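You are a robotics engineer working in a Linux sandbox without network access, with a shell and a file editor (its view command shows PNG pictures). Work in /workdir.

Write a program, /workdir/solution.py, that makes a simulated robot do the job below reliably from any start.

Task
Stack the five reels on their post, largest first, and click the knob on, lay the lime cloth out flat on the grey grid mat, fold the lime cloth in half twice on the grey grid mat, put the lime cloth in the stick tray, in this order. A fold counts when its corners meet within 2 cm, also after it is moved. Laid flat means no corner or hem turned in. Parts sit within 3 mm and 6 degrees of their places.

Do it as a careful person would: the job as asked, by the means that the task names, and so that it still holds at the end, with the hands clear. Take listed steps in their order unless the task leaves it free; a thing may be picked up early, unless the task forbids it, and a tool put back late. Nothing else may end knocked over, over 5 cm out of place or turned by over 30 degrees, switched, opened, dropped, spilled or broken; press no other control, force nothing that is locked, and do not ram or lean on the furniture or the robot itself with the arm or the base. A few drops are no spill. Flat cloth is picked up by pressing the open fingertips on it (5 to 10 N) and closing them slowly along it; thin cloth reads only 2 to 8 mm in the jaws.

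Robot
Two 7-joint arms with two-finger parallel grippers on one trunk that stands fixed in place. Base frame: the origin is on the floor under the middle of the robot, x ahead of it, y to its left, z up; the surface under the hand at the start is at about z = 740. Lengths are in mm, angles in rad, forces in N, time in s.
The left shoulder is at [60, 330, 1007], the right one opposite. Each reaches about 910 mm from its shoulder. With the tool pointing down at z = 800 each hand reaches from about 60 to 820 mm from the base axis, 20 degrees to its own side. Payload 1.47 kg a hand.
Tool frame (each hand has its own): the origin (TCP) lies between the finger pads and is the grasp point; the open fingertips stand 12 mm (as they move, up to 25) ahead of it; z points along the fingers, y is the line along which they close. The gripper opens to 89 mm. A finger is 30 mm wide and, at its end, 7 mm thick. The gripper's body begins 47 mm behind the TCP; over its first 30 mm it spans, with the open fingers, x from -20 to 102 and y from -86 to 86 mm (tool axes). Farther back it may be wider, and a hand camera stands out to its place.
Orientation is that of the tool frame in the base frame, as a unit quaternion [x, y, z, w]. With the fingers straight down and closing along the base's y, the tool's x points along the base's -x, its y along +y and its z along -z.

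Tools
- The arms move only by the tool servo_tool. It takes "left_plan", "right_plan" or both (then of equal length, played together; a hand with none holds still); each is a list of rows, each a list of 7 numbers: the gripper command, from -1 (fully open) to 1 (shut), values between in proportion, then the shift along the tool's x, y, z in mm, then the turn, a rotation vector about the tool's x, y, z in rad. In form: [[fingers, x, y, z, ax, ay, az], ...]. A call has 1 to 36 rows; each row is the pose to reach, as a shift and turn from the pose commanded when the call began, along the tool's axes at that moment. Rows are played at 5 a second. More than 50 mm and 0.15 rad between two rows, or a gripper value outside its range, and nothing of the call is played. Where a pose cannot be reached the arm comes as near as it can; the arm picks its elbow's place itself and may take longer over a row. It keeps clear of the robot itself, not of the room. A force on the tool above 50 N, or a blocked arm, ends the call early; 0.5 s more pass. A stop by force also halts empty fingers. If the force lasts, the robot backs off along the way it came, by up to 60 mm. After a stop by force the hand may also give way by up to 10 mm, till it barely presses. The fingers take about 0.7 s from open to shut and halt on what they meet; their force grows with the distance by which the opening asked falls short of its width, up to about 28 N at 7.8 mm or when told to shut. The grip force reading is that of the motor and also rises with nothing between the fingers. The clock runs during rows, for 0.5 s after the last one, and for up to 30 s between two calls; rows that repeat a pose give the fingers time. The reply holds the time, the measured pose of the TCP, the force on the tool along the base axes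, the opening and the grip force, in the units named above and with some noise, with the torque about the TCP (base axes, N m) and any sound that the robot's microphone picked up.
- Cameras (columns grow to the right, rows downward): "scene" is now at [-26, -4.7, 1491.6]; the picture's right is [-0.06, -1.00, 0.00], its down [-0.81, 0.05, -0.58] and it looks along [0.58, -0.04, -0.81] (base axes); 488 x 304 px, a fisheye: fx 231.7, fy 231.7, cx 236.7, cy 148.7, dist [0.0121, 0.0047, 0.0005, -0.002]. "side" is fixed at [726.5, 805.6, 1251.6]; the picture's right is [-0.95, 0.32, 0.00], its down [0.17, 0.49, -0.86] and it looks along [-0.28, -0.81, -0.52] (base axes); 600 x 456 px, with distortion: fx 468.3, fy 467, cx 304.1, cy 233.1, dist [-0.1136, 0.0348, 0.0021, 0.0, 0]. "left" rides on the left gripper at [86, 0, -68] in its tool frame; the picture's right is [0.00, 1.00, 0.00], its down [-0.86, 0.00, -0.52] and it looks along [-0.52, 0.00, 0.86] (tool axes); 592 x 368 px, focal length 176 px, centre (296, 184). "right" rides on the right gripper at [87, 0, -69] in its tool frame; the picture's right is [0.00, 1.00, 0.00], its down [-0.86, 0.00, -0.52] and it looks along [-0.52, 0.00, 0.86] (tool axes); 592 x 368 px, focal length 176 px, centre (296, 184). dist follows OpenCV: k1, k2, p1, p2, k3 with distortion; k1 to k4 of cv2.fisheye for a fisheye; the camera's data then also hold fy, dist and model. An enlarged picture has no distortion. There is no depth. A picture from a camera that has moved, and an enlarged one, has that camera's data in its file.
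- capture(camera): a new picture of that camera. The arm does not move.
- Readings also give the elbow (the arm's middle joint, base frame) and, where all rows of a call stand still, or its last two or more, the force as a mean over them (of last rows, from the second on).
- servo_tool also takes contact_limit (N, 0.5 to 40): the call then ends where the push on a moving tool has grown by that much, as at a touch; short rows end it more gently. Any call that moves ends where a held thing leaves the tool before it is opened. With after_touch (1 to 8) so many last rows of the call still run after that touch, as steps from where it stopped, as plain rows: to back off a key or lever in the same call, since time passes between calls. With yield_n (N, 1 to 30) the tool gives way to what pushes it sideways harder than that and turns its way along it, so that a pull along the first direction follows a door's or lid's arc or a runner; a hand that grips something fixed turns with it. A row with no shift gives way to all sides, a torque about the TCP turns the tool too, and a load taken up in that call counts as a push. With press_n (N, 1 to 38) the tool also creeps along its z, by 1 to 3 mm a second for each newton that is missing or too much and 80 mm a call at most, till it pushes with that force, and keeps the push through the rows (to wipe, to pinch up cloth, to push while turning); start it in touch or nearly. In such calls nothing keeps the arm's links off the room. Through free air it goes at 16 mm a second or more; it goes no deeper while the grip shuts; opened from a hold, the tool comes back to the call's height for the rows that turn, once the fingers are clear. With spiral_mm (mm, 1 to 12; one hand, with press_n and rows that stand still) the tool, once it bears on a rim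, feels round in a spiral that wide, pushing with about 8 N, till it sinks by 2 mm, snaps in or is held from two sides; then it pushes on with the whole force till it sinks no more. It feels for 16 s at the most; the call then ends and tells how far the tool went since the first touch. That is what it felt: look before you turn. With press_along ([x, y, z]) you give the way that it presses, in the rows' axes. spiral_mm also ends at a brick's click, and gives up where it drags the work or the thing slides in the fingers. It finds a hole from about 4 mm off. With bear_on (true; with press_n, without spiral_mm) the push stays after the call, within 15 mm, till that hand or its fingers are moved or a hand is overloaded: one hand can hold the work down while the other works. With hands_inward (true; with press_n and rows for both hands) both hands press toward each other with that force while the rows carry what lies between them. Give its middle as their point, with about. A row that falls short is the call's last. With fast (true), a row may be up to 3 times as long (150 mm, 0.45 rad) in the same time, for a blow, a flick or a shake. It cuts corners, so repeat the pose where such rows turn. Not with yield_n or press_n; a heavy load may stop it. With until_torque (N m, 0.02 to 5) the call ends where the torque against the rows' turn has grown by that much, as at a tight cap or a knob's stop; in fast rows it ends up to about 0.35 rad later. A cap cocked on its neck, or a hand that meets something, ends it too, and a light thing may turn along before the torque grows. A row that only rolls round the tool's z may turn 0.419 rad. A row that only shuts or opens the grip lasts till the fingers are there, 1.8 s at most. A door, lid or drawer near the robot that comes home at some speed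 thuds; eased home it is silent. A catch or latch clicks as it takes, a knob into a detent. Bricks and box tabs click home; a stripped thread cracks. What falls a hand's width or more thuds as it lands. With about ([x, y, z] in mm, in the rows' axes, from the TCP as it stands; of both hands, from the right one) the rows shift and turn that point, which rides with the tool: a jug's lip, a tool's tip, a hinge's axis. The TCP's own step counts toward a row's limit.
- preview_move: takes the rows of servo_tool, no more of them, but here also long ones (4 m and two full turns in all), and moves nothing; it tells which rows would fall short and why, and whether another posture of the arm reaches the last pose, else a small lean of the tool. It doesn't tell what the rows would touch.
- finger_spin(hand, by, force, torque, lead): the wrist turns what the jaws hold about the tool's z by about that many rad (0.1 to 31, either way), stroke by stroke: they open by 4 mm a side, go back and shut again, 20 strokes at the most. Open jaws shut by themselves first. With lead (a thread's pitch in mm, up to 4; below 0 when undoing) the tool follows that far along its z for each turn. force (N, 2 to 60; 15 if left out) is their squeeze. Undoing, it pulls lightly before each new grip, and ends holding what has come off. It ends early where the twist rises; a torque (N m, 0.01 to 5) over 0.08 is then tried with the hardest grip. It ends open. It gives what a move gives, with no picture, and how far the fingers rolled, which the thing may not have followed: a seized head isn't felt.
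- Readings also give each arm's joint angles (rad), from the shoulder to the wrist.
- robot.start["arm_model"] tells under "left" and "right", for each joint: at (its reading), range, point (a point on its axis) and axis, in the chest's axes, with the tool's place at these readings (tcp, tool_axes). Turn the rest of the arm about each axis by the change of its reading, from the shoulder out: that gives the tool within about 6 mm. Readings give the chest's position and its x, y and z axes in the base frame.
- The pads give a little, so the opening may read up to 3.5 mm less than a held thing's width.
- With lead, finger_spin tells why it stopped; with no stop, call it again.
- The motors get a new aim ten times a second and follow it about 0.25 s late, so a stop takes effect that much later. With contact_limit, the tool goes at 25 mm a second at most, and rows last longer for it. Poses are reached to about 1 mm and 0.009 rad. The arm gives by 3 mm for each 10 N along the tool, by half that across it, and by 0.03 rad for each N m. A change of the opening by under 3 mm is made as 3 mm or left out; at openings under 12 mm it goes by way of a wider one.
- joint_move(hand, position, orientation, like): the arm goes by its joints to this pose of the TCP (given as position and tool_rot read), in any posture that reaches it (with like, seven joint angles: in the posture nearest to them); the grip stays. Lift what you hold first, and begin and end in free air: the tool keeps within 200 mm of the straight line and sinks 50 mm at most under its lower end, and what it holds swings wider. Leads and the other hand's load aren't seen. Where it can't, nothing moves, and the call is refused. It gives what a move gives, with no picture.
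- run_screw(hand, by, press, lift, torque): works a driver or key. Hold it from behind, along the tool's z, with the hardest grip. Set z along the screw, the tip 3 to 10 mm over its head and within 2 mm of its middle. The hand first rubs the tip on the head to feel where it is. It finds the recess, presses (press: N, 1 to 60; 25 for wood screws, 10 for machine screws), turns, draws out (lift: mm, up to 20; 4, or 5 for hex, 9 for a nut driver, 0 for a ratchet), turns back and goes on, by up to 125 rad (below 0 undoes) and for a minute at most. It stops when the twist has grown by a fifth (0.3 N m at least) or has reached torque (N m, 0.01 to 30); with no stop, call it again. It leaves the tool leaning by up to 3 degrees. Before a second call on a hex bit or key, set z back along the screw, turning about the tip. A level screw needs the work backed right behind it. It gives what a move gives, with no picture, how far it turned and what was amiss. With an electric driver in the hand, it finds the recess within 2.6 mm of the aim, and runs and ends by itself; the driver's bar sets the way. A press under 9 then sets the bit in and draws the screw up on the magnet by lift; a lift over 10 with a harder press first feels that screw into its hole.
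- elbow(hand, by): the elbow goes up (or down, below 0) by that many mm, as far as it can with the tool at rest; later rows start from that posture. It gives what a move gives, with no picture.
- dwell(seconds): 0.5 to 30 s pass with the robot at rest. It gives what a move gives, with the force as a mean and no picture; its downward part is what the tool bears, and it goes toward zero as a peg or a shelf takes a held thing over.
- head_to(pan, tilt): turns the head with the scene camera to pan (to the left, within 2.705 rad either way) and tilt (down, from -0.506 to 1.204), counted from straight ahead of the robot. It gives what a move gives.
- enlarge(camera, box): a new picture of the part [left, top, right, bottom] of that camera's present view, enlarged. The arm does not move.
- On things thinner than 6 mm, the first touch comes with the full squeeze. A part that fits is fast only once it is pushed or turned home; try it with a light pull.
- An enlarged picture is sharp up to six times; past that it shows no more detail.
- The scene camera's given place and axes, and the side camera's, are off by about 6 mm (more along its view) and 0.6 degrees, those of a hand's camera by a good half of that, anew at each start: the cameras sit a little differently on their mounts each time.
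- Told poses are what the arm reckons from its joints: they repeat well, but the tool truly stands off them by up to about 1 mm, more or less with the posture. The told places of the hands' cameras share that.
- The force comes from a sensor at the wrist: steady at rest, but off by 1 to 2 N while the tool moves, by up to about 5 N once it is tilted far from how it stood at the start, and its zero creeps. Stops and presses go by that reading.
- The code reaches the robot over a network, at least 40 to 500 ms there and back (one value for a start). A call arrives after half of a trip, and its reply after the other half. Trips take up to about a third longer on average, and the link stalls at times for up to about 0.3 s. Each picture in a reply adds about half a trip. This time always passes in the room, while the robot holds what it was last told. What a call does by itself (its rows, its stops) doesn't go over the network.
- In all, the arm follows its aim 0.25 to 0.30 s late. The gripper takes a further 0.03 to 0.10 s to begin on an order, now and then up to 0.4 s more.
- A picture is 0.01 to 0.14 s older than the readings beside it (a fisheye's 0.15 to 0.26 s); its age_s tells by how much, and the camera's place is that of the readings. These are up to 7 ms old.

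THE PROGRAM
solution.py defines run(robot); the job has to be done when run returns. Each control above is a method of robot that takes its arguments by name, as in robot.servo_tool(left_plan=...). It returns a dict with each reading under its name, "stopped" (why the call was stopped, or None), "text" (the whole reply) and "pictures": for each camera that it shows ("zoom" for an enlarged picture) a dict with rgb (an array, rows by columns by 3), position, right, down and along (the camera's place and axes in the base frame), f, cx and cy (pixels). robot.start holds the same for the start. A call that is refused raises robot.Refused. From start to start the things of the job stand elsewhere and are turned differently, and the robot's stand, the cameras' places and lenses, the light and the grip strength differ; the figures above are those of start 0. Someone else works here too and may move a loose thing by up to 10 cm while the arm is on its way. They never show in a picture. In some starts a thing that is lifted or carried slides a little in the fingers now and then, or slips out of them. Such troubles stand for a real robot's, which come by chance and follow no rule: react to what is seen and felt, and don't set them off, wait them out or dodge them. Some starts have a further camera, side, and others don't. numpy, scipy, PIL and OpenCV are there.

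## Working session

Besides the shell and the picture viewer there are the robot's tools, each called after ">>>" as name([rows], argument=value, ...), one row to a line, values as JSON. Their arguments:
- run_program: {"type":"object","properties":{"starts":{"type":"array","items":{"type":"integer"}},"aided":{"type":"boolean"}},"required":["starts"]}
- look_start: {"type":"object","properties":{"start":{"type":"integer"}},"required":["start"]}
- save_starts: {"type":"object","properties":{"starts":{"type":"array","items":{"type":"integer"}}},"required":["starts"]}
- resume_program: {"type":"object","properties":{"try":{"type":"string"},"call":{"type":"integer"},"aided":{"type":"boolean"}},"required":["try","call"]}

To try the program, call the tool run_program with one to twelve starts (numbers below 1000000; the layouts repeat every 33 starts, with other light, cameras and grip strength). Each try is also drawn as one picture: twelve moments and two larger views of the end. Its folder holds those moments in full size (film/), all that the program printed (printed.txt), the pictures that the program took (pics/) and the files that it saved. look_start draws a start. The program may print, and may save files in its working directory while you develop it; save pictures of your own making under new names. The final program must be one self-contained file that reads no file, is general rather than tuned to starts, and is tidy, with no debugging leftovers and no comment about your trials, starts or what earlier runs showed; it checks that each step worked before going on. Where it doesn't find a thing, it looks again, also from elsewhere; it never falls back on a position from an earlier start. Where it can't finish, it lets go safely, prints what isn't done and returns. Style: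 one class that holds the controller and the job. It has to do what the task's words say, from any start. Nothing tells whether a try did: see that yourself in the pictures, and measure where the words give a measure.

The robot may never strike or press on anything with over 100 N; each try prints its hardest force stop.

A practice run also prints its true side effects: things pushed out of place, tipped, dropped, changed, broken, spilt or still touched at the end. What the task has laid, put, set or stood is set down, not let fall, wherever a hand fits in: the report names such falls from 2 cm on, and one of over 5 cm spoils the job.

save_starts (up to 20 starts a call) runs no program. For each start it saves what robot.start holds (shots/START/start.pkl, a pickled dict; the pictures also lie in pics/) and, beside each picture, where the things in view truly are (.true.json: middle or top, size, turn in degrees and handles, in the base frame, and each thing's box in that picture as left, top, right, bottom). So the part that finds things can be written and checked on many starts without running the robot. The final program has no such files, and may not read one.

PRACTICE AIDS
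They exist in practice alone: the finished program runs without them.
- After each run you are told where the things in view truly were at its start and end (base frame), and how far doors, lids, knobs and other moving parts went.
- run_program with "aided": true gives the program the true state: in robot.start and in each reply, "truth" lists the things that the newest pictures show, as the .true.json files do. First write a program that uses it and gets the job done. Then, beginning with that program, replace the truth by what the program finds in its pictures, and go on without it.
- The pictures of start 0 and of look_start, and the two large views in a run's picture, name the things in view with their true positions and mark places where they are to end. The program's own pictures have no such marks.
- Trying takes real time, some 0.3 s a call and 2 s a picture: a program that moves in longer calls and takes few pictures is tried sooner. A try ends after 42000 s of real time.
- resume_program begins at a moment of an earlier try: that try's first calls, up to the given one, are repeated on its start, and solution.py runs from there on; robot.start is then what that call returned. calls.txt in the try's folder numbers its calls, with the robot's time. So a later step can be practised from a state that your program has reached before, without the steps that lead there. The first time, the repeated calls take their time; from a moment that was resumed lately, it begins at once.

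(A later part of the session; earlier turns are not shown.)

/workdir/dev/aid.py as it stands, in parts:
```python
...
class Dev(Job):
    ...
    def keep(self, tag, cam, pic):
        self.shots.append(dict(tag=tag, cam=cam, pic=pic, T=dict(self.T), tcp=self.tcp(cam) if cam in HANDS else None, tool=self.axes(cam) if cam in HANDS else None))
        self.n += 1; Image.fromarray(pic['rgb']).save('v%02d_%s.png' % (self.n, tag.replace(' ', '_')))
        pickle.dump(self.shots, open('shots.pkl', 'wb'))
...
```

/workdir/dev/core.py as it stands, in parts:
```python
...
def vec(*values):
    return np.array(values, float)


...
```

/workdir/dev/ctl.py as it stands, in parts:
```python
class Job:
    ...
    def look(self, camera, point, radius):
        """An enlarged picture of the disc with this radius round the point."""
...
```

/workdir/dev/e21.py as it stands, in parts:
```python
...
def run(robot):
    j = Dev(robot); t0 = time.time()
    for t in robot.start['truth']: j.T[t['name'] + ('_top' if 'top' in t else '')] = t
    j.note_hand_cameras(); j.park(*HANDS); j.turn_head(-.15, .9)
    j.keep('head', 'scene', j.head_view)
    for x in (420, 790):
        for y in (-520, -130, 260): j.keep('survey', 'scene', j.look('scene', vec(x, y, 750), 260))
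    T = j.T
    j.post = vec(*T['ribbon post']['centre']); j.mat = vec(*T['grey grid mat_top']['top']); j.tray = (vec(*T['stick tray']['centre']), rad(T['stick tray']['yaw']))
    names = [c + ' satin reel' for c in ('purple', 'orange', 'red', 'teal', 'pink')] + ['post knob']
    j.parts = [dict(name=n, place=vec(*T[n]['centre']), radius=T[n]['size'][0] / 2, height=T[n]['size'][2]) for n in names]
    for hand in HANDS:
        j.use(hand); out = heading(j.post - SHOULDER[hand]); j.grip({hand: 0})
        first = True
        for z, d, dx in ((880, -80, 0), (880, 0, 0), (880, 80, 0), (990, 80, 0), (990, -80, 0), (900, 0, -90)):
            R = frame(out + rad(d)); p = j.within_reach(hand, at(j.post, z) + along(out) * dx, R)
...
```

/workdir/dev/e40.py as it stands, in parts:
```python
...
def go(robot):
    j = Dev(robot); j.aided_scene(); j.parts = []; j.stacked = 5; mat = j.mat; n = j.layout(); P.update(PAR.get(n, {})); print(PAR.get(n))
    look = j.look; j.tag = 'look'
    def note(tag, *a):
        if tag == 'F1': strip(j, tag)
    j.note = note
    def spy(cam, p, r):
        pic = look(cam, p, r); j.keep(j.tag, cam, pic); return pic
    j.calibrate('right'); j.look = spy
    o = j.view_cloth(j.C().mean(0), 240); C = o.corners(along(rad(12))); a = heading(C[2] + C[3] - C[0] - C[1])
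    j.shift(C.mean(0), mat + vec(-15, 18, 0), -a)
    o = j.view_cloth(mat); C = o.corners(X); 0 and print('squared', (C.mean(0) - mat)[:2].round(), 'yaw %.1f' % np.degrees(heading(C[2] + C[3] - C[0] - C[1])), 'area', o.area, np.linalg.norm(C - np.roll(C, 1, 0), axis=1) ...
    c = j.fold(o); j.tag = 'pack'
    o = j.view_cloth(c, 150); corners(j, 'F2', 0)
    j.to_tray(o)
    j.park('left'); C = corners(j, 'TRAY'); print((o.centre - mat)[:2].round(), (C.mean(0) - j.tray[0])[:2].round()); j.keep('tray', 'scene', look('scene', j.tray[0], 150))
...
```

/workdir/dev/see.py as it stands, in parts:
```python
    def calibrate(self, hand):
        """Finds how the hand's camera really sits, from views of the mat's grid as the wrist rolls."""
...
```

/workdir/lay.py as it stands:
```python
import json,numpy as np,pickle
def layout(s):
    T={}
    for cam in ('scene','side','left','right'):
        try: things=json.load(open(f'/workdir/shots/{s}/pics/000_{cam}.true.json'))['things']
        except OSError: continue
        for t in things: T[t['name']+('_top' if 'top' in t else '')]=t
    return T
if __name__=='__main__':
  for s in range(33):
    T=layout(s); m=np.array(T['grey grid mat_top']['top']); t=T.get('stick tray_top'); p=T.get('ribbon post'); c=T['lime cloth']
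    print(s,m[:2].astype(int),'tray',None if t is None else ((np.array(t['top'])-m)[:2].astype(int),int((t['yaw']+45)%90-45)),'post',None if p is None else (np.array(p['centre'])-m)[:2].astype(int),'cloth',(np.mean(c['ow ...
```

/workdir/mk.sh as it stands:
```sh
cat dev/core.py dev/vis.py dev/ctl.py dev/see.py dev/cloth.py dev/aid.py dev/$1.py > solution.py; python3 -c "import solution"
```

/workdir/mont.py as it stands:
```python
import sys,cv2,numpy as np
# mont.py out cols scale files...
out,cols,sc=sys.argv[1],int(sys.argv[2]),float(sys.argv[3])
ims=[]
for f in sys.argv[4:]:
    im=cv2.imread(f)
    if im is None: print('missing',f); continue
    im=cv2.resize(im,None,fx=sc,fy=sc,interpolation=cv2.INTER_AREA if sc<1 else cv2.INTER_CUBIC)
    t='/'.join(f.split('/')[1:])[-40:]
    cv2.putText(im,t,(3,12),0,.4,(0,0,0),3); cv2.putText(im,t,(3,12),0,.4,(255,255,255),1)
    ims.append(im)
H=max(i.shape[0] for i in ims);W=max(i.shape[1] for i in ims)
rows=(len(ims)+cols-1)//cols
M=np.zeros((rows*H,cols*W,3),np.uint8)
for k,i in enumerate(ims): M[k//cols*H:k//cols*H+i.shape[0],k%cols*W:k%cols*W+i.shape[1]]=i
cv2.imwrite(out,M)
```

```bash
cd /workdir && sed -i 's/^P.update(extra=2, d_end=-7/P.update(extra=-13, d_end=1.5/' dev/e40.py && sh mk.sh e40 && tail -3 solution.py; python3 lay.py
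```

```text
    j.park('left'); C = corners(j, 'TRAY'); print((o.centre - mat)[:2].round(), (C.mean(0) - j.tray[0])[:2].round()); j.keep('tray', 'scene', look('scene', j.tray[0], 150))
P.update(extra=-13, d_end=1.5, minor=105, hi=55, low=19, tilt=25)
PAR = {}
0 [635 -55] tray (array([100, 345]), 5) post [-311  153] cloth [29 10] 1.0
1 [ 635 -155] tray (array([ 60, 327]), -2) post [-315  174] cloth [-67  10] 1.0
2 [ 635 -205] tray (array([ 89, 350]), 3) post [-251   35] cloth [9 2] 1.0
3 [635 -55] tray (array([ 31, 333]), -2) post [-317  216] cloth [-12  37] 1.0
4 [ 635 -155] tray (array([ 83, 329]), 2) post [-265  171] cloth [-37  36] 1.0
5 [635 -55] tray (array([ 27, 334]), -5) post [-227  274] cloth [  5 -12] 1.0
6 [635 -55] tray (array([ 62, 344]), -1) post [-237  -48] cloth [-11  24] 1.0
7 [635 -55] tray (array([-38, 350]), 3) post [-255  180] cloth [7 8] 1.0
8 [635 -55] tray (array([ 40, 330]), -1) post [-175  240] cloth [10 -2] 1.0
9 [ 685 -105] tray (array([ 80, 343]), -5) post [-288  360] cloth [34  7] 1.0
10 [635 -55] tray (array([ 60, 346]), 4) post [-145  251] cloth [32 46] 1.0
11 [635 -55] tray (array([ 31, 335]), 3) post [-235  -21] cloth [ -7 -17] 1.0
12 [635 -55] tray (array([ 39, 328]), -2) post [-266  318] cloth [20  6] 1.0
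13 [ 685 -155] tray (array([ 28, 328]), -2) post [-286   21] cloth [-23 -16] 1.0
14 [685 -55] tray (array([ 30, 305]), 10) post [-253   -6] cloth [-19   0] 0.45
15 [ 635 -205] tray (array([ 97, 342]), -1) post [-139  254] cloth [-39 -21] 1.0
16 [ 685 -105] tray (array([ 81, 359]), 1) post [-244  302] cloth [49 20] 1.0
17 [ 685 -205] tray (array([ 54, 346]), 5) post [-324   85] cloth [-13  30] 1.0
18 [ 685 -255] tray (array([ 50, 325]), 0) post [-239    1] cloth [-1 24] 1.0
19 [ 635 -205] tray (array([ 98, 341]), -4) post [-254   44] cloth [ -4 -20] 1.0
20 [ 635 -105] tray (array([ 66, 343]), -8) post [-200  165] cloth [ 18 -40] 1.0
21 [635 -55] tray (array([101, 349]), -1) post [-288   76] cloth [-33 -28] 1.0
22 [ 685 -255] tray (array([ 88, 333]), -5) post [-290   10] cloth [ 1 22] 1.0
23 [ 635 -155] tray (array([ 54, 338]), 0) post [-137  322] cloth [ -1 -27] 1.0
24 [635 -55] tray (array([ 62, 342]), 6) post [-232  294] cloth [  6 -10] 1.0
25 [ 685 -105] tray (array([ 46, 330]), -3) post [-264  122] cloth [  7 -11] 1.0
26 [ 635 -205] tray (array([ 41, 330]), -2) post [-237   47] cloth [ 15 -28] 1.0
27 [ 635 -205] tray (array([ 22, 274]), -18) post [-239  167] cloth [-19   0] 0.45
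28 [ 635 -255] tray (array([ 30, 337]), 5) post [-254   54] cloth [30 58] 1.0
29 [ 635 -205] tray (array([ 52, 350]), 4) post [-243   89] cloth [43 -3] 1.0
30 [ 635 -155] tray (array([ 44, 344]), 7) post [-315  266] cloth [-10  37] 1.0
31 [ 685 -205] tray (array([ 90, 338]), 4) post [-140  387] cloth [ 26 -34] 1.0
32 [ 635 -255] tray (array([107, 320]), 0) post [-288  118] cloth [-30 -26] 1.0
```

>>> run_program(starts=[18,15,20,28,0,13,9,31], aided=true)

```text
start 18: the program ran to its end; ended at 159 s after 80 calls; force stops 0; side effects: none; picture: runs/057_start18/film.png
truly, at the start (base frame, mm): ribbon post middle [446.0, -254.0, 794.0], turned -83.0 degrees; purple satin reel middle [573.0, -582.0, 748.0], turned -124.0 degrees; orange satin reel middle [359.0, -8.0, 748.0], turned 4.0 degrees; red satin reel middle [705.0, -574.0, 748.0], turned -8.0 degrees; teal satin reel middle [565.0, 114.0, 748.0], turned 121.0 degrees; pink satin reel middle [472.0, -477.0, 748.0], turned -93.0 degrees; post knob middle [585.0, -464.0, 750.0], turned -1.0 degrees; lime cloth middle [689.0, -234.0, 742.0], its own corners [[512.0, -100.0, 743.0], [555.0, -399.0, 743.0], [856.0, -362.0, 743.0], [813.0, -63.0, 745.0]], 100% lying open; grey grid mat top [685.0, -255.0, 742.0], turned 90.0 degrees; stick tray top [735.0, 70.0, 744.0], turned -90.0 degrees; stick tray middle [735.0, 70.0, 752.0], turned -90.0 degrees
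truly, at the end (base frame, mm): ribbon post middle [446.0, -254.0, 794.0], turned -83.0 degrees; purple satin reel middle [573.0, -582.0, 748.0], turned -124.0 degrees; orange satin reel middle [359.0, -8.0, 748.0], turned 4.0 degrees; red satin reel middle [705.0, -574.0, 748.0], turned -8.0 degrees; teal satin reel middle [565.0, 114.0, 748.0], turned 121.0 degrees; pink satin reel middle [472.0, -477.0, 748.0], turned -93.0 degrees; post knob middle [585.0, -464.0, 750.0], turned -1.0 degrees; lime cloth middle [731.0, 62.0, 748.0], its own corners [[807.0, -14.0, 748.0], [801.0, -7.0, 745.0], [800.0, -10.0, 745.0], [799.0, -14.0, 746.0]], 27% lying open; grey grid mat top [685.0, -255.0, 742.0], turned 90.0 degrees; stick tray top [735.0, 70.0, 744.0], turned -90.0 degrees; brown shipping carton back bottom flap middle [458.0, 620.0, 752.0], turned to 0.0 degrees (shut 90.0, open 0.0); brown shipping carton right bottom flap middle [462.0, 585.0, 745.0], turned to -0.0 degrees (shut 90.0, open 0.0); brown shipping carton front bottom flap middle [458.0, 790.0, 742.0], turned to 0.0 degrees (shut 90.0, open 0.0)
truly, parts that move: brown shipping carton back bottom flap turns from 90 (shut) to 0 (open) degrees: 0 at the start, 0 to 0 on the way, 0 at the end; brown shipping carton right bottom flap turns from 90 (shut) to 0 (open) degrees: -0 at the start, -0 to -0 on the way, -0 at the end; brown shipping carton front bottom flap turns from 90 (shut) to 0 (open) degrees: 0 at the start, 0 to 0 on the way, 0 at the end; brown shipping carton left bottom flap turns from 90 (shut) to 0 (open) degrees: 0 at the start, 0 to 0 on the way, 0 at the end; brown shipping carton right top flap turns from 90 (shut) to 0 (open) degrees: -0 at the start, -0 to -0 on the way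, -0 at the end
None
plan [111.  26.   5.  18.  44.   0.]
F1 far-near L -4 R -1 lat -7 -3 at [ 16. 184.] jaws 18.3
F2 long 4 14 15 hemward 0 -9 -9 GAP 18 jaws 17.9 88.9
TRAY long 3 7 7 hemward -1 -2 6 GAP 10 jaws 21.4 88.9
[-54. -51.] [ 67. -81.]

start 15: the program ran to its end; ended at 163 s after 80 calls; force stops 0; side effects: none; picture: runs/057_start15/film.png
truly, at the start (base frame, mm): ribbon post middle [496.0, 49.0, 794.0], turned -133.0 degrees; purple satin reel middle [361.0, -335.0, 748.0], turned -99.0 degrees; orange satin reel middle [366.0, 72.0, 748.0], turned -93.0 degrees; red satin reel middle [579.0, -579.0, 748.0], turned -5.0 degrees; teal satin reel middle [358.0, -22.0, 748.0], turned 149.0 degrees; pink satin reel middle [446.0, -433.0, 748.0], turned 108.0 degrees; post knob middle [632.0, -435.0, 750.0], turned 136.0 degrees; lime cloth middle [601.0, -227.0, 742.0], its own corners [[391.0, -159.0, 741.0], [529.0, -428.0, 741.0], [801.0, -294.0, 743.0], [663.0, -26.0, 745.0]], 100% lying open; grey grid mat top [635.0, -205.0, 742.0], turned 90.0 degrees; stick tray top [732.0, 137.0, 744.0], turned -91.0 degrees; stick tray middle [732.0, 137.0, 752.0], turned -91.0 degrees; red tape gun middle [466.0, 444.0, 769.0], turned 10.0 degrees; shipping label middle [702.0, 425.0, 815.0], turned -90.0 degrees
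truly, at the end (base frame, mm): ribbon post middle [496.0, 49.0, 794.0], turned -133.0 degrees; purple satin reel middle [361.0, -335.0, 748.0], turned -99.0 degrees; orange satin reel middle [366.0, 72.0, 748.0], turned -93.0 degrees; red satin reel middle [579.0, -579.0, 748.0], turned -5.0 degrees; teal satin reel middle [358.0, -22.0, 748.0], turned 149.0 degrees; pink satin reel middle [446.0, -433.0, 748.0], turned 108.0 degrees; post knob middle [632.0, -435.0, 750.0], turned 136.0 degrees; lime cloth middle [719.0, 136.0, 748.0], its own corners [[785.0, 59.0, 748.0], [776.0, 50.0, 745.0], [776.0, 46.0, 746.0], [768.0, 56.0, 747.0]], 27% lying open; grey grid mat top [635.0, -205.0, 742.0], turned 90.0 degrees; stick tray top [732.0, 137.0, 744.0], turned -91.0 degrees; brown shipping carton back bottom flap middle [408.0, 670.0, 752.0], turned to 0.0 degrees (shut 90.0, open 0.0); brown shipping carton right bottom flap middle [412.0, 635.0, 745.0], turned to -0.0 degrees (shut 90.0, open 0.0); brown shipping carton back wall middle [502.0, 670.0, 752.0], turned to 178.0 degrees (shut 90.0, open 0.0); brown shipping carton front bottom flap middle [408.0, 840.0, 742.0], turned to 0.0 degrees (shut 90.0, open 0.0)
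truly, parts that move: brown shipping carton back bottom flap turns from 90 (shut) to 0 (open) degrees: 0 at the start, 0 to 0 on the way, 0 at the end; brown shipping carton right bottom flap turns from 90 (shut) to 0 (open) degrees: -0 at the start, -0 to -0 on the way, -0 at the end; brown shipping carton back wall turns from 90 (shut) to 0 (open) degrees: 178 at the start, 178 to 178 on the way, 178 at the end; brown shipping carton front bottom flap turns from 90 (shut) to 0 (open) degrees: 0 at the start, 0 to 0 on the way, 0 at the end; brown shipping carton left bottom flap turns from 90 (shut) to 0 (open) degrees: 0 at the start, 0 to 0 on the way, 0 at the end; brown shipping carton right top flap turns from 90 (shut) to 0 (open) degrees: -0 at the start, -0 to -0 on the way, -0 at the end
None
plan [155. -14.  25.   0.  27.   8.]
F1 far-near L -4 R 1 lat -4 -3 at [-31. 143.] jaws 18.3
F2 long 3 3 4 hemward 0 -10 0 GAP 11 jaws 18.1 88.8
TRAY long 4 -6 -9 hemward 0 -8 9 GAP 17 jaws 22.0 88.8
[-99. -89.] [ 44. -84.]

start 20: the program ran to its end; ended at 168 s after 80 calls; force stops 0; side effects: none; picture: runs/057_start20/film.png
truly, at the start (base frame, mm): ribbon post middle [435.0, 60.0, 796.0], turned -76.0 degrees; purple satin reel middle [653.0, -374.0, 748.0], turned -37.0 degrees; orange satin reel middle [523.0, 171.0, 748.0], turned -86.0 degrees; red satin reel middle [356.0, -84.0, 748.0], turned -81.0 degrees; teal satin reel middle [445.0, 289.0, 748.0], turned -83.0 degrees; pink satin reel middle [861.0, -256.0, 748.0], turned -114.0 degrees; post knob middle [352.0, -408.0, 750.0], turned -128.0 degrees; lime cloth middle [658.0, -146.0, 742.0], its own corners [[457.0, -54.0, 743.0], [563.0, -337.0, 741.0], [849.0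, -236.0, 741.0], [743.0, 47.0, 745.0]], 100% lying open; grey grid mat top [635.0, -105.0, 742.0], turned 90.0 degrees; stick tray top [701.0, 238.0, 744.0], turned -98.0 degrees
truly, at the end (base frame, mm): ribbon post middle [435.0, 60.0, 796.0], turned -76.0 degrees; purple satin reel middle [653.0, -374.0, 748.0], turned -37.0 degrees; orange satin reel middle [523.0, 171.0, 748.0], turned -86.0 degrees; red satin reel middle [356.0, -84.0, 748.0], turned -81.0 degrees; teal satin reel middle [445.0, 289.0, 748.0], turned -83.0 degrees; pink satin reel middle [861.0, -256.0, 748.0], turned -114.0 degrees; post knob middle [352.0, -408.0, 750.0], turned -128.0 degrees; lime cloth middle [692.0, 236.0, 748.0], its own corners [[758.0, 158.0, 747.0], [745.0, 149.0, 745.0], [745.0, 142.0, 746.0], [742.0, 155.0, 747.0]], 28% lying open; grey grid mat top [635.0, -105.0, 742.0], turned 90.0 degrees; stick tray top [701.0, 238.0, 744.0], turned -98.0 degrees; brown shipping carton right bottom flap middle [412.0, 735.0, 745.0], turned to -0.0 degrees (shut 90.0, open 0.0); brown shipping carton back bottom flap middle [408.0, 770.0, 752.0], turned to 0.0 degrees (shut 90.0, open 0.0); red tape gun middle [466.0, 544.0, 769.0], turned 10.0 degrees
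truly, parts that move: brown shipping carton right bottom flap turns from 90 (shut) to 0 (open) degrees: -0 at the start, -0 to -0 on the way, -0 at the end; brown shipping carton back bottom flap turns from 90 (shut) to 0 (open) degrees: 0 at the start, 0 to 0 on the way, 0 at the end; brown shipping carton back wall turns from 90 (shut) to 0 (open) degrees: 178 at the start, 178 to 178 on the way, 178 at the end; brown shipping carton right top flap turns from 90 (shut) to 0 (open) degrees: -0 at the start, -0 to -0 on the way, -0 at the end
None
plan [45. 26. 25.  0. 24.  7.]
F1 far-near L -0 R 2 lat -4 -4 at [ 80. 180.] jaws 17.9
F2 long 5 -2 0 hemward 2 -5 2 GAP 10 jaws 17.9 88.9
TRAY long 7 -6 -9 hemward 0 -3 13 GAP 21 jaws 21.8 88.9
[ 10. -48.] [ 46. -87.]

start 28: the program ran to its end; ended at 180 s after 80 calls; force stops 0; side effects: none; picture: runs/057_start28/film.png
truly, at the start (base frame, mm): ribbon post middle [381.0, -201.0, 794.0], turned -102.0 degrees; purple satin reel middle [841.0, -571.0, 748.0], turned 166.0 degrees; orange satin reel middle [320.0, -40.0, 748.0], turned -173.0 degrees; red satin reel middle [899.0, -433.0, 748.0], turned -151.0 degrees; teal satin reel middle [495.0, 13.0, 748.0], turned -178.0 degrees; pink satin reel middle [768.0, -547.0, 748.0], turned 93.0 degrees; post knob middle [696.0, -520.0, 750.0], turned 30.0 degrees; lime cloth middle [671.0, -199.0, 742.0], its own corners [[488.0, -74.0, 743.0], [545.0, -371.0, 743.0], [844.0, -319.0, 741.0], [786.0, -23.0, 743.0]], 100% lying open; grey grid mat top [635.0, -255.0, 742.0], turned 90.0 degrees; stick tray top [665.0, 82.0, 744.0], turned -85.0 degrees; stick tray middle [665.0, 82.0, 752.0], turned -85.0 degrees; red tape gun middle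 [466.0, 394.0, 769.0], turned 10.0 degrees
truly, at the end (base frame, mm): ribbon post middle [381.0, -201.0, 794.0], turned -102.0 degrees; purple satin reel middle [841.0, -571.0, 748.0], turned 166.0 degrees; orange satin reel middle [320.0, -40.0, 748.0], turned -173.0 degrees; red satin reel middle [899.0, -433.0, 748.0], turned -151.0 degrees; teal satin reel middle [495.0, 13.0, 748.0], turned -178.0 degrees; pink satin reel middle [768.0, -547.0, 748.0], turned 93.0 degrees; post knob middle [696.0, -520.0, 750.0], turned 30.0 degrees; lime cloth middle [654.0, 80.0, 747.0], its own corners [[732.0, 12.0, 746.0], [720.0, 1.0, 745.0], [719.0, -3.0, 746.0], [712.0, 7.0, 747.0]], 28% lying open; grey grid mat top [635.0, -255.0, 742.0], turned 90.0 degrees; stick tray top [665.0, 82.0, 744.0], turned -85.0 degrees; brown shipping carton back bottom flap middle [408.0, 620.0, 752.0], turned to 0.0 degrees (shut 90.0, open 0.0); brown shipping carton right bottom flap middle [412.0, 585.0, 745.0], turned to -0.0 degrees (shut 90.0, open 0.0); brown shipping carton front bottom flap middle [408.0, 790.0, 742.0], turned to 0.0 degrees (shut 90.0, open 0.0); brown shipping carton left bottom flap middle [412.0, 825.0, 749.0], turned to 0.0 degrees (shut 90.0, open 0.0); brown shipping carton back wall middle [502.0, 620.0, 752.0], turned to 178.0 degrees (shut 90.0, open 0.0)
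truly, parts that move: brown shipping carton back bottom flap turns from 90 (shut) to 0 (open) degrees: 0 at the start, 0 to 0 on the way, 0 at the end; brown shipping carton right bottom flap turns from 90 (shut) to 0 (open) degrees: -0 at the start, -0 to -0 on the way, -0 at the end; brown shipping carton front bottom flap turns from 90 (shut) to 0 (open) degrees: 0 at the start, 0 to 0 on the way, 0 at the end; brown shipping carton left bottom flap turns from 90 (shut) to 0 (open) degrees: 0 at the start, 0 to 0 on the way, 0 at the end; brown shipping carton back wall turns from 90 (shut) to 0 (open) degrees: 178 at the start, 178 to 178 on the way, 178 at the end; brown shipping carton right top flap turns from 90 (shut) to 0 (open) degrees: -0 at the start, -0 to -0 on the way, -0 at the end; brown shipping carton back top flap turns from 90 (shut) to 0 (open) degrees: 0 at the start, 0 to 0 on the way, 0 at the end
None
plan [155.  26.  25.   2.  29.   2.]
F1 far-near L -5 R -0 lat -5 -3 at [-32. 184.] jaws 17.9
F2 long 4 2 4 hemward 0 -10 -2 GAP 10 jaws 17.9 88.9
TRAY long 4 -6 -11 hemward -1 -8 12 GAP 21 jaws 21.6 88.9
[-99. -49.] [ 56. -78.]

start 0: the program ran to its end; ended at 177 s after 80 calls; force stops 0; side effects: none; picture: runs/057_start0/film.png
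truly, at the start (base frame, mm): ribbon post middle [324.0, 98.0, 794.0], turned 93.0 degrees; purple satin reel middle [602.0, -403.0, 748.0], turned -164.0 degrees; orange satin reel middle [531.0, 229.0, 748.0], turned 4.0 degrees; red satin reel middle [585.0, -292.0, 748.0], turned 173.0 degrees; teal satin reel middle [460.0, 216.0, 748.0], turned -11.0 degrees; pink satin reel middle [362.0, -7.0, 748.0], turned -25.0 degrees; post knob middle [659.0, -323.0, 750.0], turned 85.0 degrees; lime cloth middle [669.0, -48.0, 742.0], its own corners [[505.0, 102.0, 743.0], [520.0, -200.0, 743.0], [823.0, -191.0, 743.0], [808.0, 111.0, 745.0]], 100% lying open; grey grid mat top [635.0, -55.0, 742.0], turned 90.0 degrees; stick tray top [735.0, 290.0, 744.0], turned -85.0 degrees; stick tray middle [735.0, 290.0, 752.0], turned -85.0 degrees
truly, at the end (base frame, mm): ribbon post middle [324.0, 98.0, 794.0], turned 93.0 degrees; purple satin reel middle [602.0, -403.0, 748.0], turned -164.0 degrees; orange satin reel middle [531.0, 229.0, 748.0], turned 4.0 degrees; red satin reel middle [585.0, -292.0, 748.0], turned 173.0 degrees; teal satin reel middle [460.0, 216.0, 748.0], turned -11.0 degrees; pink satin reel middle [362.0, -7.0, 748.0], turned -25.0 degrees; post knob middle [659.0, -323.0, 750.0], turned 85.0 degrees; lime cloth middle [729.0, 286.0, 747.0], its own corners [[815.0, 233.0, 747.0], [801.0, 207.0, 745.0], [802.0, 205.0, 746.0], [801.0, 230.0, 747.0]], 28% lying open; grey grid mat top [635.0, -55.0, 742.0], turned 90.0 degrees; stick tray top [735.0, 290.0, 744.0], turned -85.0 degrees; brown shipping carton right bottom flap middle [412.0, 785.0, 745.0], turned to -0.0 degrees (shut 90.0, open 0.0); red tape gun middle [466.0, 594.0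, 769.0], turned 10.0 degrees; brown shipping carton back bottom flap middle [408.0, 820.0, 752.0], turned to 0.0 degrees (shut 90.0, open 0.0)
truly, parts that move: brown shipping carton right bottom flap turns from 90 (shut) to 0 (open) degrees: -0 at the start, -0 to -0 on the way, -0 at the end; brown shipping carton back bottom flap turns from 90 (shut) to 0 (open) degrees: 0 at the start, 0 to 0 on the way, 0 at the end; brown shipping carton right top flap turns from 90 (shut) to 0 (open) degrees: -0 at the start, -0 to -0 on the way, -0 at the end
None
plan [45. 26. 25.  0. 24. 11.]
F1 far-near L -3 R 1 lat -5 -3 at [ 82. 180.] jaws 17.8
F2 long 3 -10 -5 hemward 0 -1 3 GAP 13 jaws 17.8 88.9
TRAY long 2 -23 -26 hemward 1 0 14 GAP 31 jaws 22.0 88.9
[ 13. -47.] [ 70. -71.]

start 13: the program ran to its end; ended at 189 s after 80 calls; force stops 0; side effects: none; picture: runs/057_start13/film.png
truly, at the start (base frame, mm): ribbon post middle [399.0, -134.0, 794.0], turned -28.0 degrees; purple satin reel middle [419.0, -249.0, 748.0], turned -174.0 degrees; orange satin reel middle [417.0, 132.0, 748.0], turned -85.0 degrees; red satin reel middle [515.0, -453.0, 748.0], turned 55.0 degrees; teal satin reel middle [464.0, 47.0, 748.0], turned -145.0 degrees; pink satin reel middle [789.0, -433.0, 748.0], turned -119.0 degrees; post knob middle [406.0, -320.0, 750.0], turned -99.0 degrees; lime cloth middle [667.0, -174.0, 742.0], its own corners [[491.0, -39.0, 743.0], [532.0, -339.0, 743.0], [833.0, -303.0, 743.0], [792.0, -4.0, 745.0]], 100% lying open; grey grid mat top [685.0, -155.0, 742.0], turned 90.0 degrees; stick tray top [713.0, 173.0, 744.0], turned -92.0 degrees; stick tray middle [713.0, 173.0, 752.0], turned -92.0 degrees
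truly, at the end (base frame, mm): ribbon post middle [399.0, -134.0, 794.0], turned -28.0 degrees; purple satin reel middle [419.0, -249.0, 748.0], turned -174.0 degrees; orange satin reel middle [417.0, 132.0, 748.0], turned -85.0 degrees; red satin reel middle [515.0, -453.0, 748.0], turned 55.0 degrees; teal satin reel middle [464.0, 47.0, 748.0], turned -145.0 degrees; pink satin reel middle [789.0, -433.0, 748.0], turned -119.0 degrees; post knob middle [406.0, -320.0, 750.0], turned -99.0 degrees; lime cloth middle [704.0, 172.0, 747.0], its own corners [[775.0, 95.0, 746.0], [760.0, 87.0, 745.0], [760.0, 81.0, 746.0], [756.0, 93.0, 747.0]], 28% lying open; grey grid mat top [685.0, -155.0, 742.0], turned 90.0 degrees; stick tray top [713.0, 173.0, 744.0], turned -92.0 degrees; brown shipping carton back bottom flap middle [458.0, 720.0, 752.0], turned to 0.0 degrees (shut 90.0, open 0.0); brown shipping carton right bottom flap middle [462.0, 685.0, 745.0], turned to -0.0 degrees (shut 90.0, open 0.0)
truly, parts that move: brown shipping carton back bottom flap turns from 90 (shut) to 0 (open) degrees: 0 at the start, 0 to 0 on the way, 0 at the end; brown shipping carton right bottom flap turns from 90 (shut) to 0 (open) degrees: -0 at the start, -0 to -0 on the way, -0 at the end; brown shipping carton right top flap turns from 90 (shut) to 0 (open) degrees: -0 at the start, -0 to -0 on the way, -0 at the end
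None
plan [133.  26.  25.   0.  24.   5.]
F1 far-near L -6 R 1 lat -5 -4 at [ -8. 184.] jaws 18.0
F2 long 4 0 4 hemward 0 -8 1 GAP 10 jaws 18.0 88.7
TRAY long 6 -6 -8 hemward 0 -4 15 GAP 21 jaws 21.8 88.7
[-77. -48.] [ 50. -84.]

start 9: the program ran to its end; ended at 172 s after 80 calls; force stops 0; side effects: none; picture: runs/057_start9/film.png
truly, at the start (base frame, mm): ribbon post middle [397.0, 255.0, 794.0], turned -34.0 degrees; purple satin reel middle [553.0, -371.0, 748.0], turned 69.0 degrees; orange satin reel middle [419.0, 4.0, 748.0], turned 179.0 degrees; red satin reel middle [310.0, -262.0, 748.0], turned -68.0 degrees; teal satin reel middle [595.0, 181.0, 748.0], turned -41.0 degrees; pink satin reel middle [894.0, -367.0, 748.0], turned 137.0 degrees; post knob middle [711.0, -328.0, 750.0], turned -4.0 degrees; lime cloth middle [724.0, -100.0, 742.0], its own corners [[547.0, 34.0, 743.0], [590.0, -266.0, 743.0], [891.0, -228.0, 741.0], [848.0, 71.0, 745.0]], 100% lying open; grey grid mat top [685.0, -105.0, 742.0], turned 90.0 degrees; stick tray top [765.0, 238.0, 744.0], turned -95.0 degrees; stick tray middle [765.0, 238.0, 752.0], turned -95.0 degrees; yellow painting t-shirt middle [640.0, -719.0, 765.0], its own corners (two of the hem, then the upper outer ends) [[630.0, -742.0, 741.0], [624.0, -719.0, 793.0], [590.0, -803.0, 741.0], [600.0, -623.0, 741.0]], the middle of its top edge [767.0, -780.0, 747.0], 21% lying open; red tape gun middle [516.0, 544.0, 769.0], turned 10.0 degrees; shipping label middle [752.0, 525.0, 815.0], turned -90.0 degrees
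truly, at the end (base frame, mm): ribbon post middle [397.0, 255.0, 794.0], turned -34.0 degrees; purple satin reel middle [553.0, -371.0, 748.0], turned 69.0 degrees; orange satin reel middle [419.0, 4.0, 748.0], turned 179.0 degrees; red satin reel middle [310.0, -262.0, 748.0], turned -68.0 degrees; teal satin reel middle [595.0, 181.0, 748.0], turned -41.0 degrees; pink satin reel middle [894.0, -367.0, 748.0], turned 137.0 degrees; post knob middle [711.0, -328.0, 750.0], turned -4.0 degrees; lime cloth middle [759.0, 237.0, 747.0], its own corners [[837.0, 165.0, 746.0], [818.0, 153.0, 745.0], [817.0, 149.0, 746.0], [817.0, 160.0, 747.0]], 28% lying open; grey grid mat top [685.0, -105.0, 742.0], turned 90.0 degrees; stick tray top [765.0, 238.0, 744.0], turned -95.0 degrees; brown shipping carton right bottom flap middle [462.0, 735.0, 745.0], turned to -0.0 degrees (shut 90.0, open 0.0); brown shipping carton back bottom flap middle [458.0, 770.0, 752.0], turned to 0.0 degrees (shut 90.0, open 0.0)
truly, parts that move: brown shipping carton right bottom flap turns from 90 (shut) to 0 (open) degrees: -0 at the start, -0 to -0 on the way, -0 at the end; brown shipping carton back bottom flap turns from 90 (shut) to 0 (open) degrees: 0 at the start, 0 to 0 on the way, 0 at the end; brown shipping carton right top flap turns from 90 (shut) to 0 (open) degrees: -0 at the start, -0 to -0 on the way, -0 at the end
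None
plan [89. 26. 25.  0. 24.  6.]
F1 far-near L -5 R 1 lat -4 -3 at [ 38. 184.] jaws 17.8
F2 long 4 0 1 hemward 1 -5 8 GAP 13 jaws 17.8 88.9
TRAY long 4 -7 -12 hemward -1 -1 19 GAP 26 jaws 22.0 88.9
[-32. -48.] [ 57. -81.]

start 31: the program ran to its end; ended at 180 s after 81 calls; force stops 0; side effects: none; picture: runs/057_start31/film.png
truly, at the start (base frame, mm): ribbon post middle [545.0, 182.0, 794.0], turned 145.0 degrees; purple satin reel middle [739.0, -493.0, 748.0], turned 63.0 degrees; orange satin reel middle [403.0, 109.0, 748.0], turned -113.0 degrees; red satin reel middle [575.0, -569.0, 748.0], turned -120.0 degrees; teal satin reel middle [537.0, 75.0, 748.0], turned -162.0 degrees; pink satin reel middle [432.0, -204.0, 748.0], turned -16.0 degrees; post knob middle [442.0, -432.0, 750.0], turned 39.0 degrees; lime cloth middle [716.0, -242.0, 742.0], its own corners [[541.0, -105.0, 743.0], [579.0, -405.0, 741.0], [881.0, -373.0, 743.0], [843.0, -73.0, 745.0]], 100% lying open; grey grid mat top [685.0, -205.0, 742.0], turned 90.0 degrees; stick tray top [775.0, 133.0, 744.0], turned -86.0 degrees; red tape gun middle [516.0, 444.0, 769.0], turned 10.0 degrees
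truly, at the end (base frame, mm): ribbon post middle [545.0, 182.0, 794.0], turned 145.0 degrees; purple satin reel middle [739.0, -493.0, 748.0], turned 63.0 degrees; orange satin reel middle [403.0, 109.0, 748.0], turned -113.0 degrees; red satin reel middle [575.0, -569.0, 748.0], turned -120.0 degrees; teal satin reel middle [537.0, 75.0, 748.0], turned -162.0 degrees; pink satin reel middle [432.0, -204.0, 748.0], turned -16.0 degrees; post knob middle [442.0, -432.0, 750.0], turned 39.0 degrees; lime cloth middle [763.0, 132.0, 747.0], its own corners [[840.0, 63.0, 748.0], [826.0, 52.0, 745.0], [824.0, 45.0, 745.0], [824.0, 58.0, 747.0]], 27% lying open; grey grid mat top [685.0, -205.0, 742.0], turned 90.0 degrees; stick tray top [775.0, 133.0, 744.0], turned -86.0 degrees; brown shipping carton back bottom flap middle [458.0, 670.0, 752.0], turned to 0.0 degrees (shut 90.0, open 0.0); brown shipping carton right bottom flap middle [462.0, 635.0, 745.0], turned to -0.0 degrees (shut 90.0, open 0.0)
truly, parts that move: brown shipping carton back bottom flap turns from 90 (shut) to 0 (open) degrees: 0 at the start, 0 to 0 on the way, 0 at the end; brown shipping carton right bottom flap turns from 90 (shut) to 0 (open) degrees: -0 at the start, -0 to -0 on the way, -0 at the end; brown shipping carton right top flap turns from 90 (shut) to 0 (open) degrees: -0 at the start, -0 to -0 on the way, -0 at the end
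None
plan [155.  26.  25.   6.  27.   3.]
F1 far-near L -4 R -0 lat -6 -4 at [-34. 182.] jaws 17.9
F2 long 3 0 2 hemward 0 -6 1 GAP 7 jaws 17.9 88.8
  SHORT servo_tool left hand out of reach, approached as far as the arm can: row 25 (row 25: the arm is stretched; shor
TRAY long 7 -6 -11 hemward -2 -2 14 GAP 24 jaws 21.6 88.8
[-99. -49.] [ 54. -78.]
```

```bash
cd /workdir; tail -n 4 dev/e39.py | cut -c1-700; for d in runs/055_*; do echo $d; grep -v '^plan' $d/printed.txt | head -5; done
```

```text
    j.park('left'); C = corners(j, 'TRAY'); print((o.centre - mat)[:2].round(), (C.mean(0) - j.tray[0])[:2].round()); j.keep('tray', 'scene', look('scene', j.tray[0], 150))
P.update(extra=4, d_end=-5, minor=90, hi=55, low=12, lean=25, pitch=0)
PAR = {0: dict(lean=45, t_side=-20), 3: dict(lean=10, t_side=20), 5: dict(pitch=20, t_lean=55), 11: dict(pitch=20, lean=45, t_lean=30),
       12: dict(minor=60, t_in=18), 21: dict(minor=120, t_in=26), 24: dict(hi=75, t_low=2), 6: dict(hi=40, t_high=40), 7: dict(pitch=-15, t_side=40), 8: dict(low=22, t_lean=55, t_in=18)}
runs/055_start0
{'lean': 45, 't_side': -20}
F1 far-near L -4 R 2 lat -4 -2 at [-30. 181.] jaws 17.8
F2 long 4 -10 14 hemward 0 -3 -1 GAP 24 jaws 17.8 88.9
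loop long 3 -10 6 hemward 1 -3 5 GAP 18 jaws 5.9 88.9
TRAY long 5 -8 2 hemward 0 -4 7 GAP 15 jaws 21.7 88.9
runs/055_start11
{'pitch': 20, 'lean': 45, 't_lean': 30}
F1 far-near L -4 R 2 lat -5 -3 at [ 81. 140.] jaws 17.9
F2 long 4 5 10 hemward 1 -7 0 GAP 10 jaws 17.9 88.9
loop long 5 5 5 hemward 1 -8 4 GAP 12 jaws 3.0 88.9
TRAY long 3 2 4 hemward 1 -12 -1 GAP 13 jaws 21.7 88.9
runs/055_start12
{'minor': 60, 't_in': 18}
F1 far-near L -1 R -2 lat -6 -4 at [ 36. 185.] jaws 17.9
F2 long 4 -58 11 hemward -1 -27 -13 GAP 70 jaws 17.9 89.0
loop long 4 -58 5 hemward -1 -27 -12 GAP 67 jaws 11.2 89.0
TRAY long 3 -62 -3 hemward -1 -18 -8 GAP 67 jaws 22.4 89.0
runs/055_start21
{'minor': 120, 't_in': 26}
F1 far-near L -3 R -0 lat -6 -3 at [-30. 184.] jaws 18.1
F2 long 3 12 20 hemward -1 -10 0 GAP 20 jaws 18.1 88.8
loop long 4 12 18 hemward -1 -9 1 GAP 18 jaws 2.7 88.8
TRAY long 2 8 7 hemward 0 -7 8 GAP 15 jaws 21.6 88.8
runs/055_start24
{'hi': 75, 't_low': 2}
F1 far-near L -4 R -0 lat -5 -3 at [-10. 184.] jaws 18.5
F2 long 4 9 22 hemward -1 -8 -1 GAP 22 jaws 18.5 88.8
loop long 3 9 19 hemward 0 -7 2 GAP 19 jaws 2.3 88.8
TRAY long 3 9 7 hemward 0 -6 9 GAP 15 jaws 22.4 88.8
runs/055_start3
{'lean': 10, 't_side': 20}
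F1 far-near L -5 R 1 lat -3 -2 at [ 14. 182.] jaws 18.0
F2 long 3 -1 18 hemward 1 -8 -2 GAP 20 jaws 18.0 88.8
loop long 3 -1 14 hemward 1 -8 1 GAP 18 jaws 2.8 88.8
TRAY long 3 0 6 hemward 1 -8 6 GAP 15 jaws 21.6 88.8
runs/055_start5
{'pitch': 20, 't_lean': 55}
F1 far-near L -4 R 1 lat -5 -4 at [ 57. 186.] jaws 18.1
F2 long 5 23 28 hemward 1 -13 -3 GAP 28 jaws 18.1 88.8
loop long 6 24 23 hemward 1 -13 3 GAP 27 jaws 2.8 88.8
TRAY long 5 15 13 hemward 0 -11 6 GAP 19 jaws 21.6 88.8
runs/055_start6
{'hi': 40, 't_high': 40}
F1 far-near L -5 R 1 lat -5 -4 at [-32. 164.] jaws 18.1
F2 long 4 5 20 hemward 1 -8 -1 GAP 20 jaws 18.1 88.7
loop long 4 3 16 hemward 0 -8 -1 GAP 16 jaws 2.9 88.7
TRAY long 3 -1 11 hemward 1 -11 -2 GAP 15 jaws 21.7 88.7
runs/055_start7
{'pitch': -15, 't_side': 40}
F1 far-near L -4 R -0 lat -5 -3 at [ 13. 184.] jaws 18.1
F2 long 3 -27 9 hemward 0 -6 0 GAP 37 jaws 18.1 88.8
loop long 3 -27 9 hemward 1 -5 0 GAP 36 jaws 3.3 88.8
TRAY long 4 -24 8 hemward 1 -9 2 GAP 34 jaws 21.8 88.8
runs/055_start8
{'low': 22, 't_lean': 55, 't_in': 18}
F1 far-near L -4 R -0 lat -5 -3 at [ 59. 184.] jaws 18.0
F2 long 3 8 24 hemward 0 -11 -4 GAP 24 jaws 18.0 88.8
loop long 4 9 19 hemward 0 -11 0 GAP 19 jaws 2.5 88.8
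TRAY long 3 9 10 hemward -1 -10 5 GAP 15 jaws 22.5 88.8
```

```bash
cd /workdir && ls runs/057_start9; cat runs/057_start9/calls.txt | tail -32 | cut -c1-110; python3 mont.py pics/m.png 4 0.8 $(for s in 9 28 0 18; do ls runs/057_start$s/v*pack*.png | tail -1; done) $(for s in 9 28 0 18; do ls runs/057_start$s/v*tray*.png; done)
```

```text
calls.txt
film
film.png
pics
printed.txt
shots.pkl
solution.py
v01_look.png
v02_look.png
v03_pack.png
v04_tray.png
49 95.1 s servo_tool
50 103.0 s servo_tool
51 106.5 s servo_tool
52 107.6 s servo_tool
53 109.3 s servo_tool
54 111.1 s servo_tool
55 114.2 s joint_move
56 114.4 s capture
57 122.4 s servo_tool
58 123.5 s servo_tool
59 125.1 s servo_tool
60 126.8 s servo_tool
61 130.1 s joint_move
62 131.6 s servo_tool
63 135.0 s joint_move
64 136.9 s servo_tool
65 137.0 s enlarge
66 138.5 s servo_tool
67 141.2 s joint_move
68 144.6 s joint_move
69 147.1 s servo_tool
70 148.7 s servo_tool
71 150.2 s servo_tool
72 153.4 s servo_tool
73 158.1 s servo_tool
74 164.0 s servo_tool
75 165.2 s servo_tool
76 166.8 s servo_tool
77 168.6 s servo_tool
78 171.1 s joint_move
79 171.3 s capture
80 171.6 s enlarge
```

View /workdir/pics/m.png

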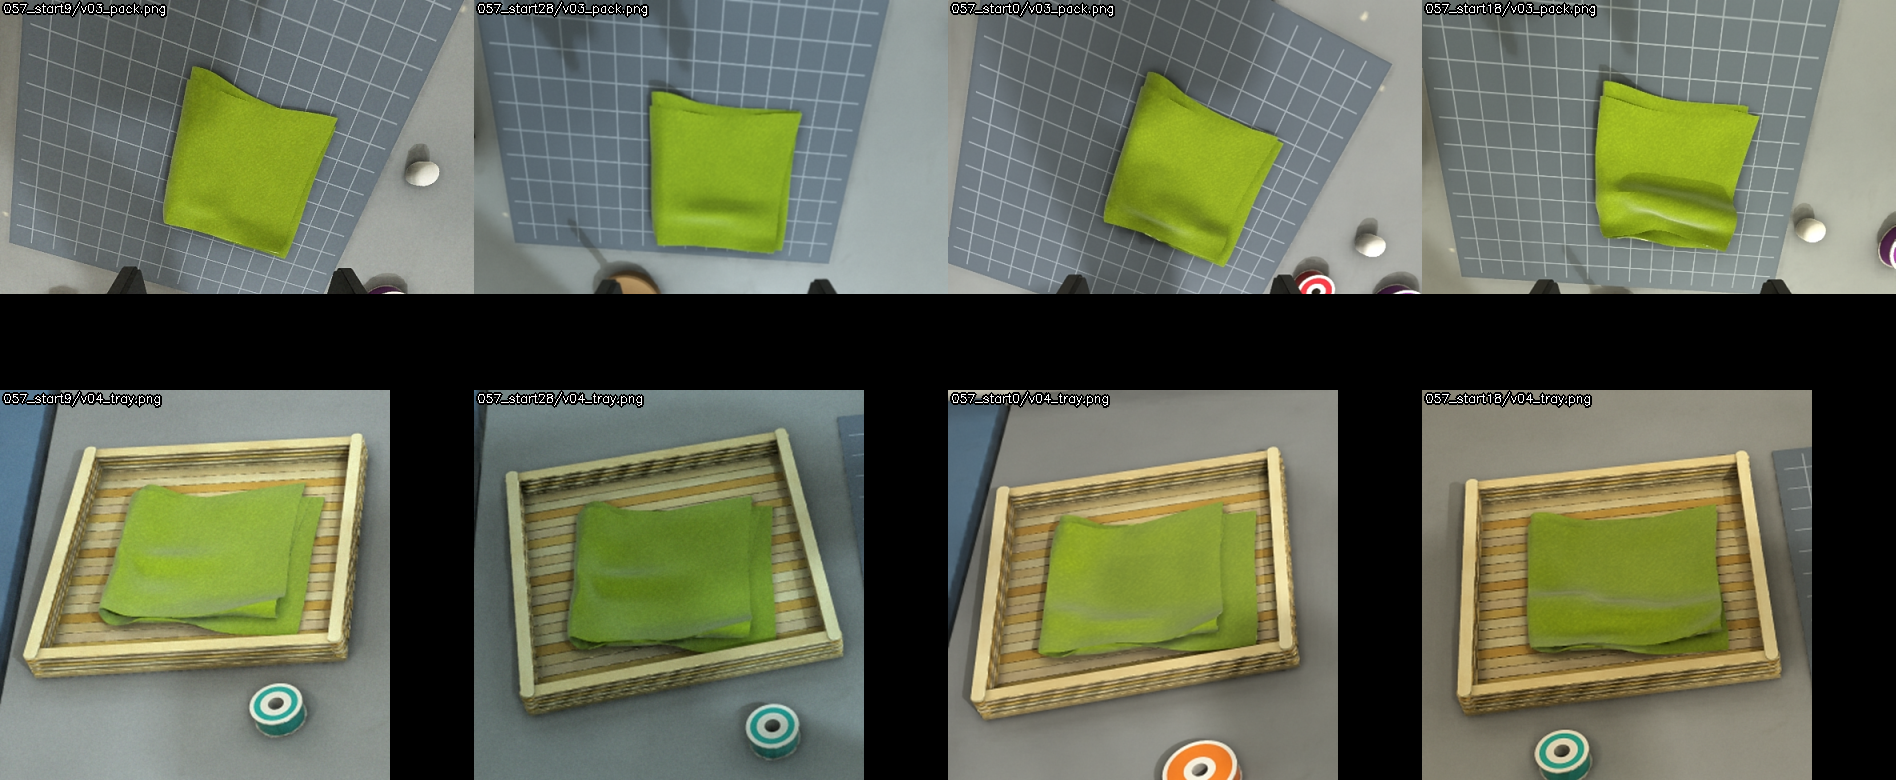

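```bash
cd /workdir && python3 - <<'E'
s=open('dev/e40.py').read()
s=s.replace("    j.calibrate('right'); j.look = spy","""    j.keep('head', 'scene', j.head_view)
    for x in (420, 790):
        for y in (-520, -130, 260): j.keep('survey', 'scene', j.look('scene', vec(x, y, 750), 260))
    j.calibrate('right'); j.look = spy""")
s=s[:s.index('P.update(extra=-13')]+'''P.update(extra=-7, d_end=-1, minor=105, hi=55, low=19, tilt=25, t_high=40)
PAR = {1: dict(t_lean=30), 2: dict(t_lean=30, t_side=30), 4: dict(t_side=30), 6: dict(t_lean=37, t_side=15), 7: dict(t_lean=30, t_side=45),
       16: dict(t_lean=20, t_side=15), 22: dict(t_lean=30, t_side=15, t_in=18), 23: dict(t_lean=37, t_side=30, t_high=36), 30: dict(t_side=45)}
'''
open('dev/e41.py','w').write(s)
E
sh mk.sh e41
```

```text
(no output)
```

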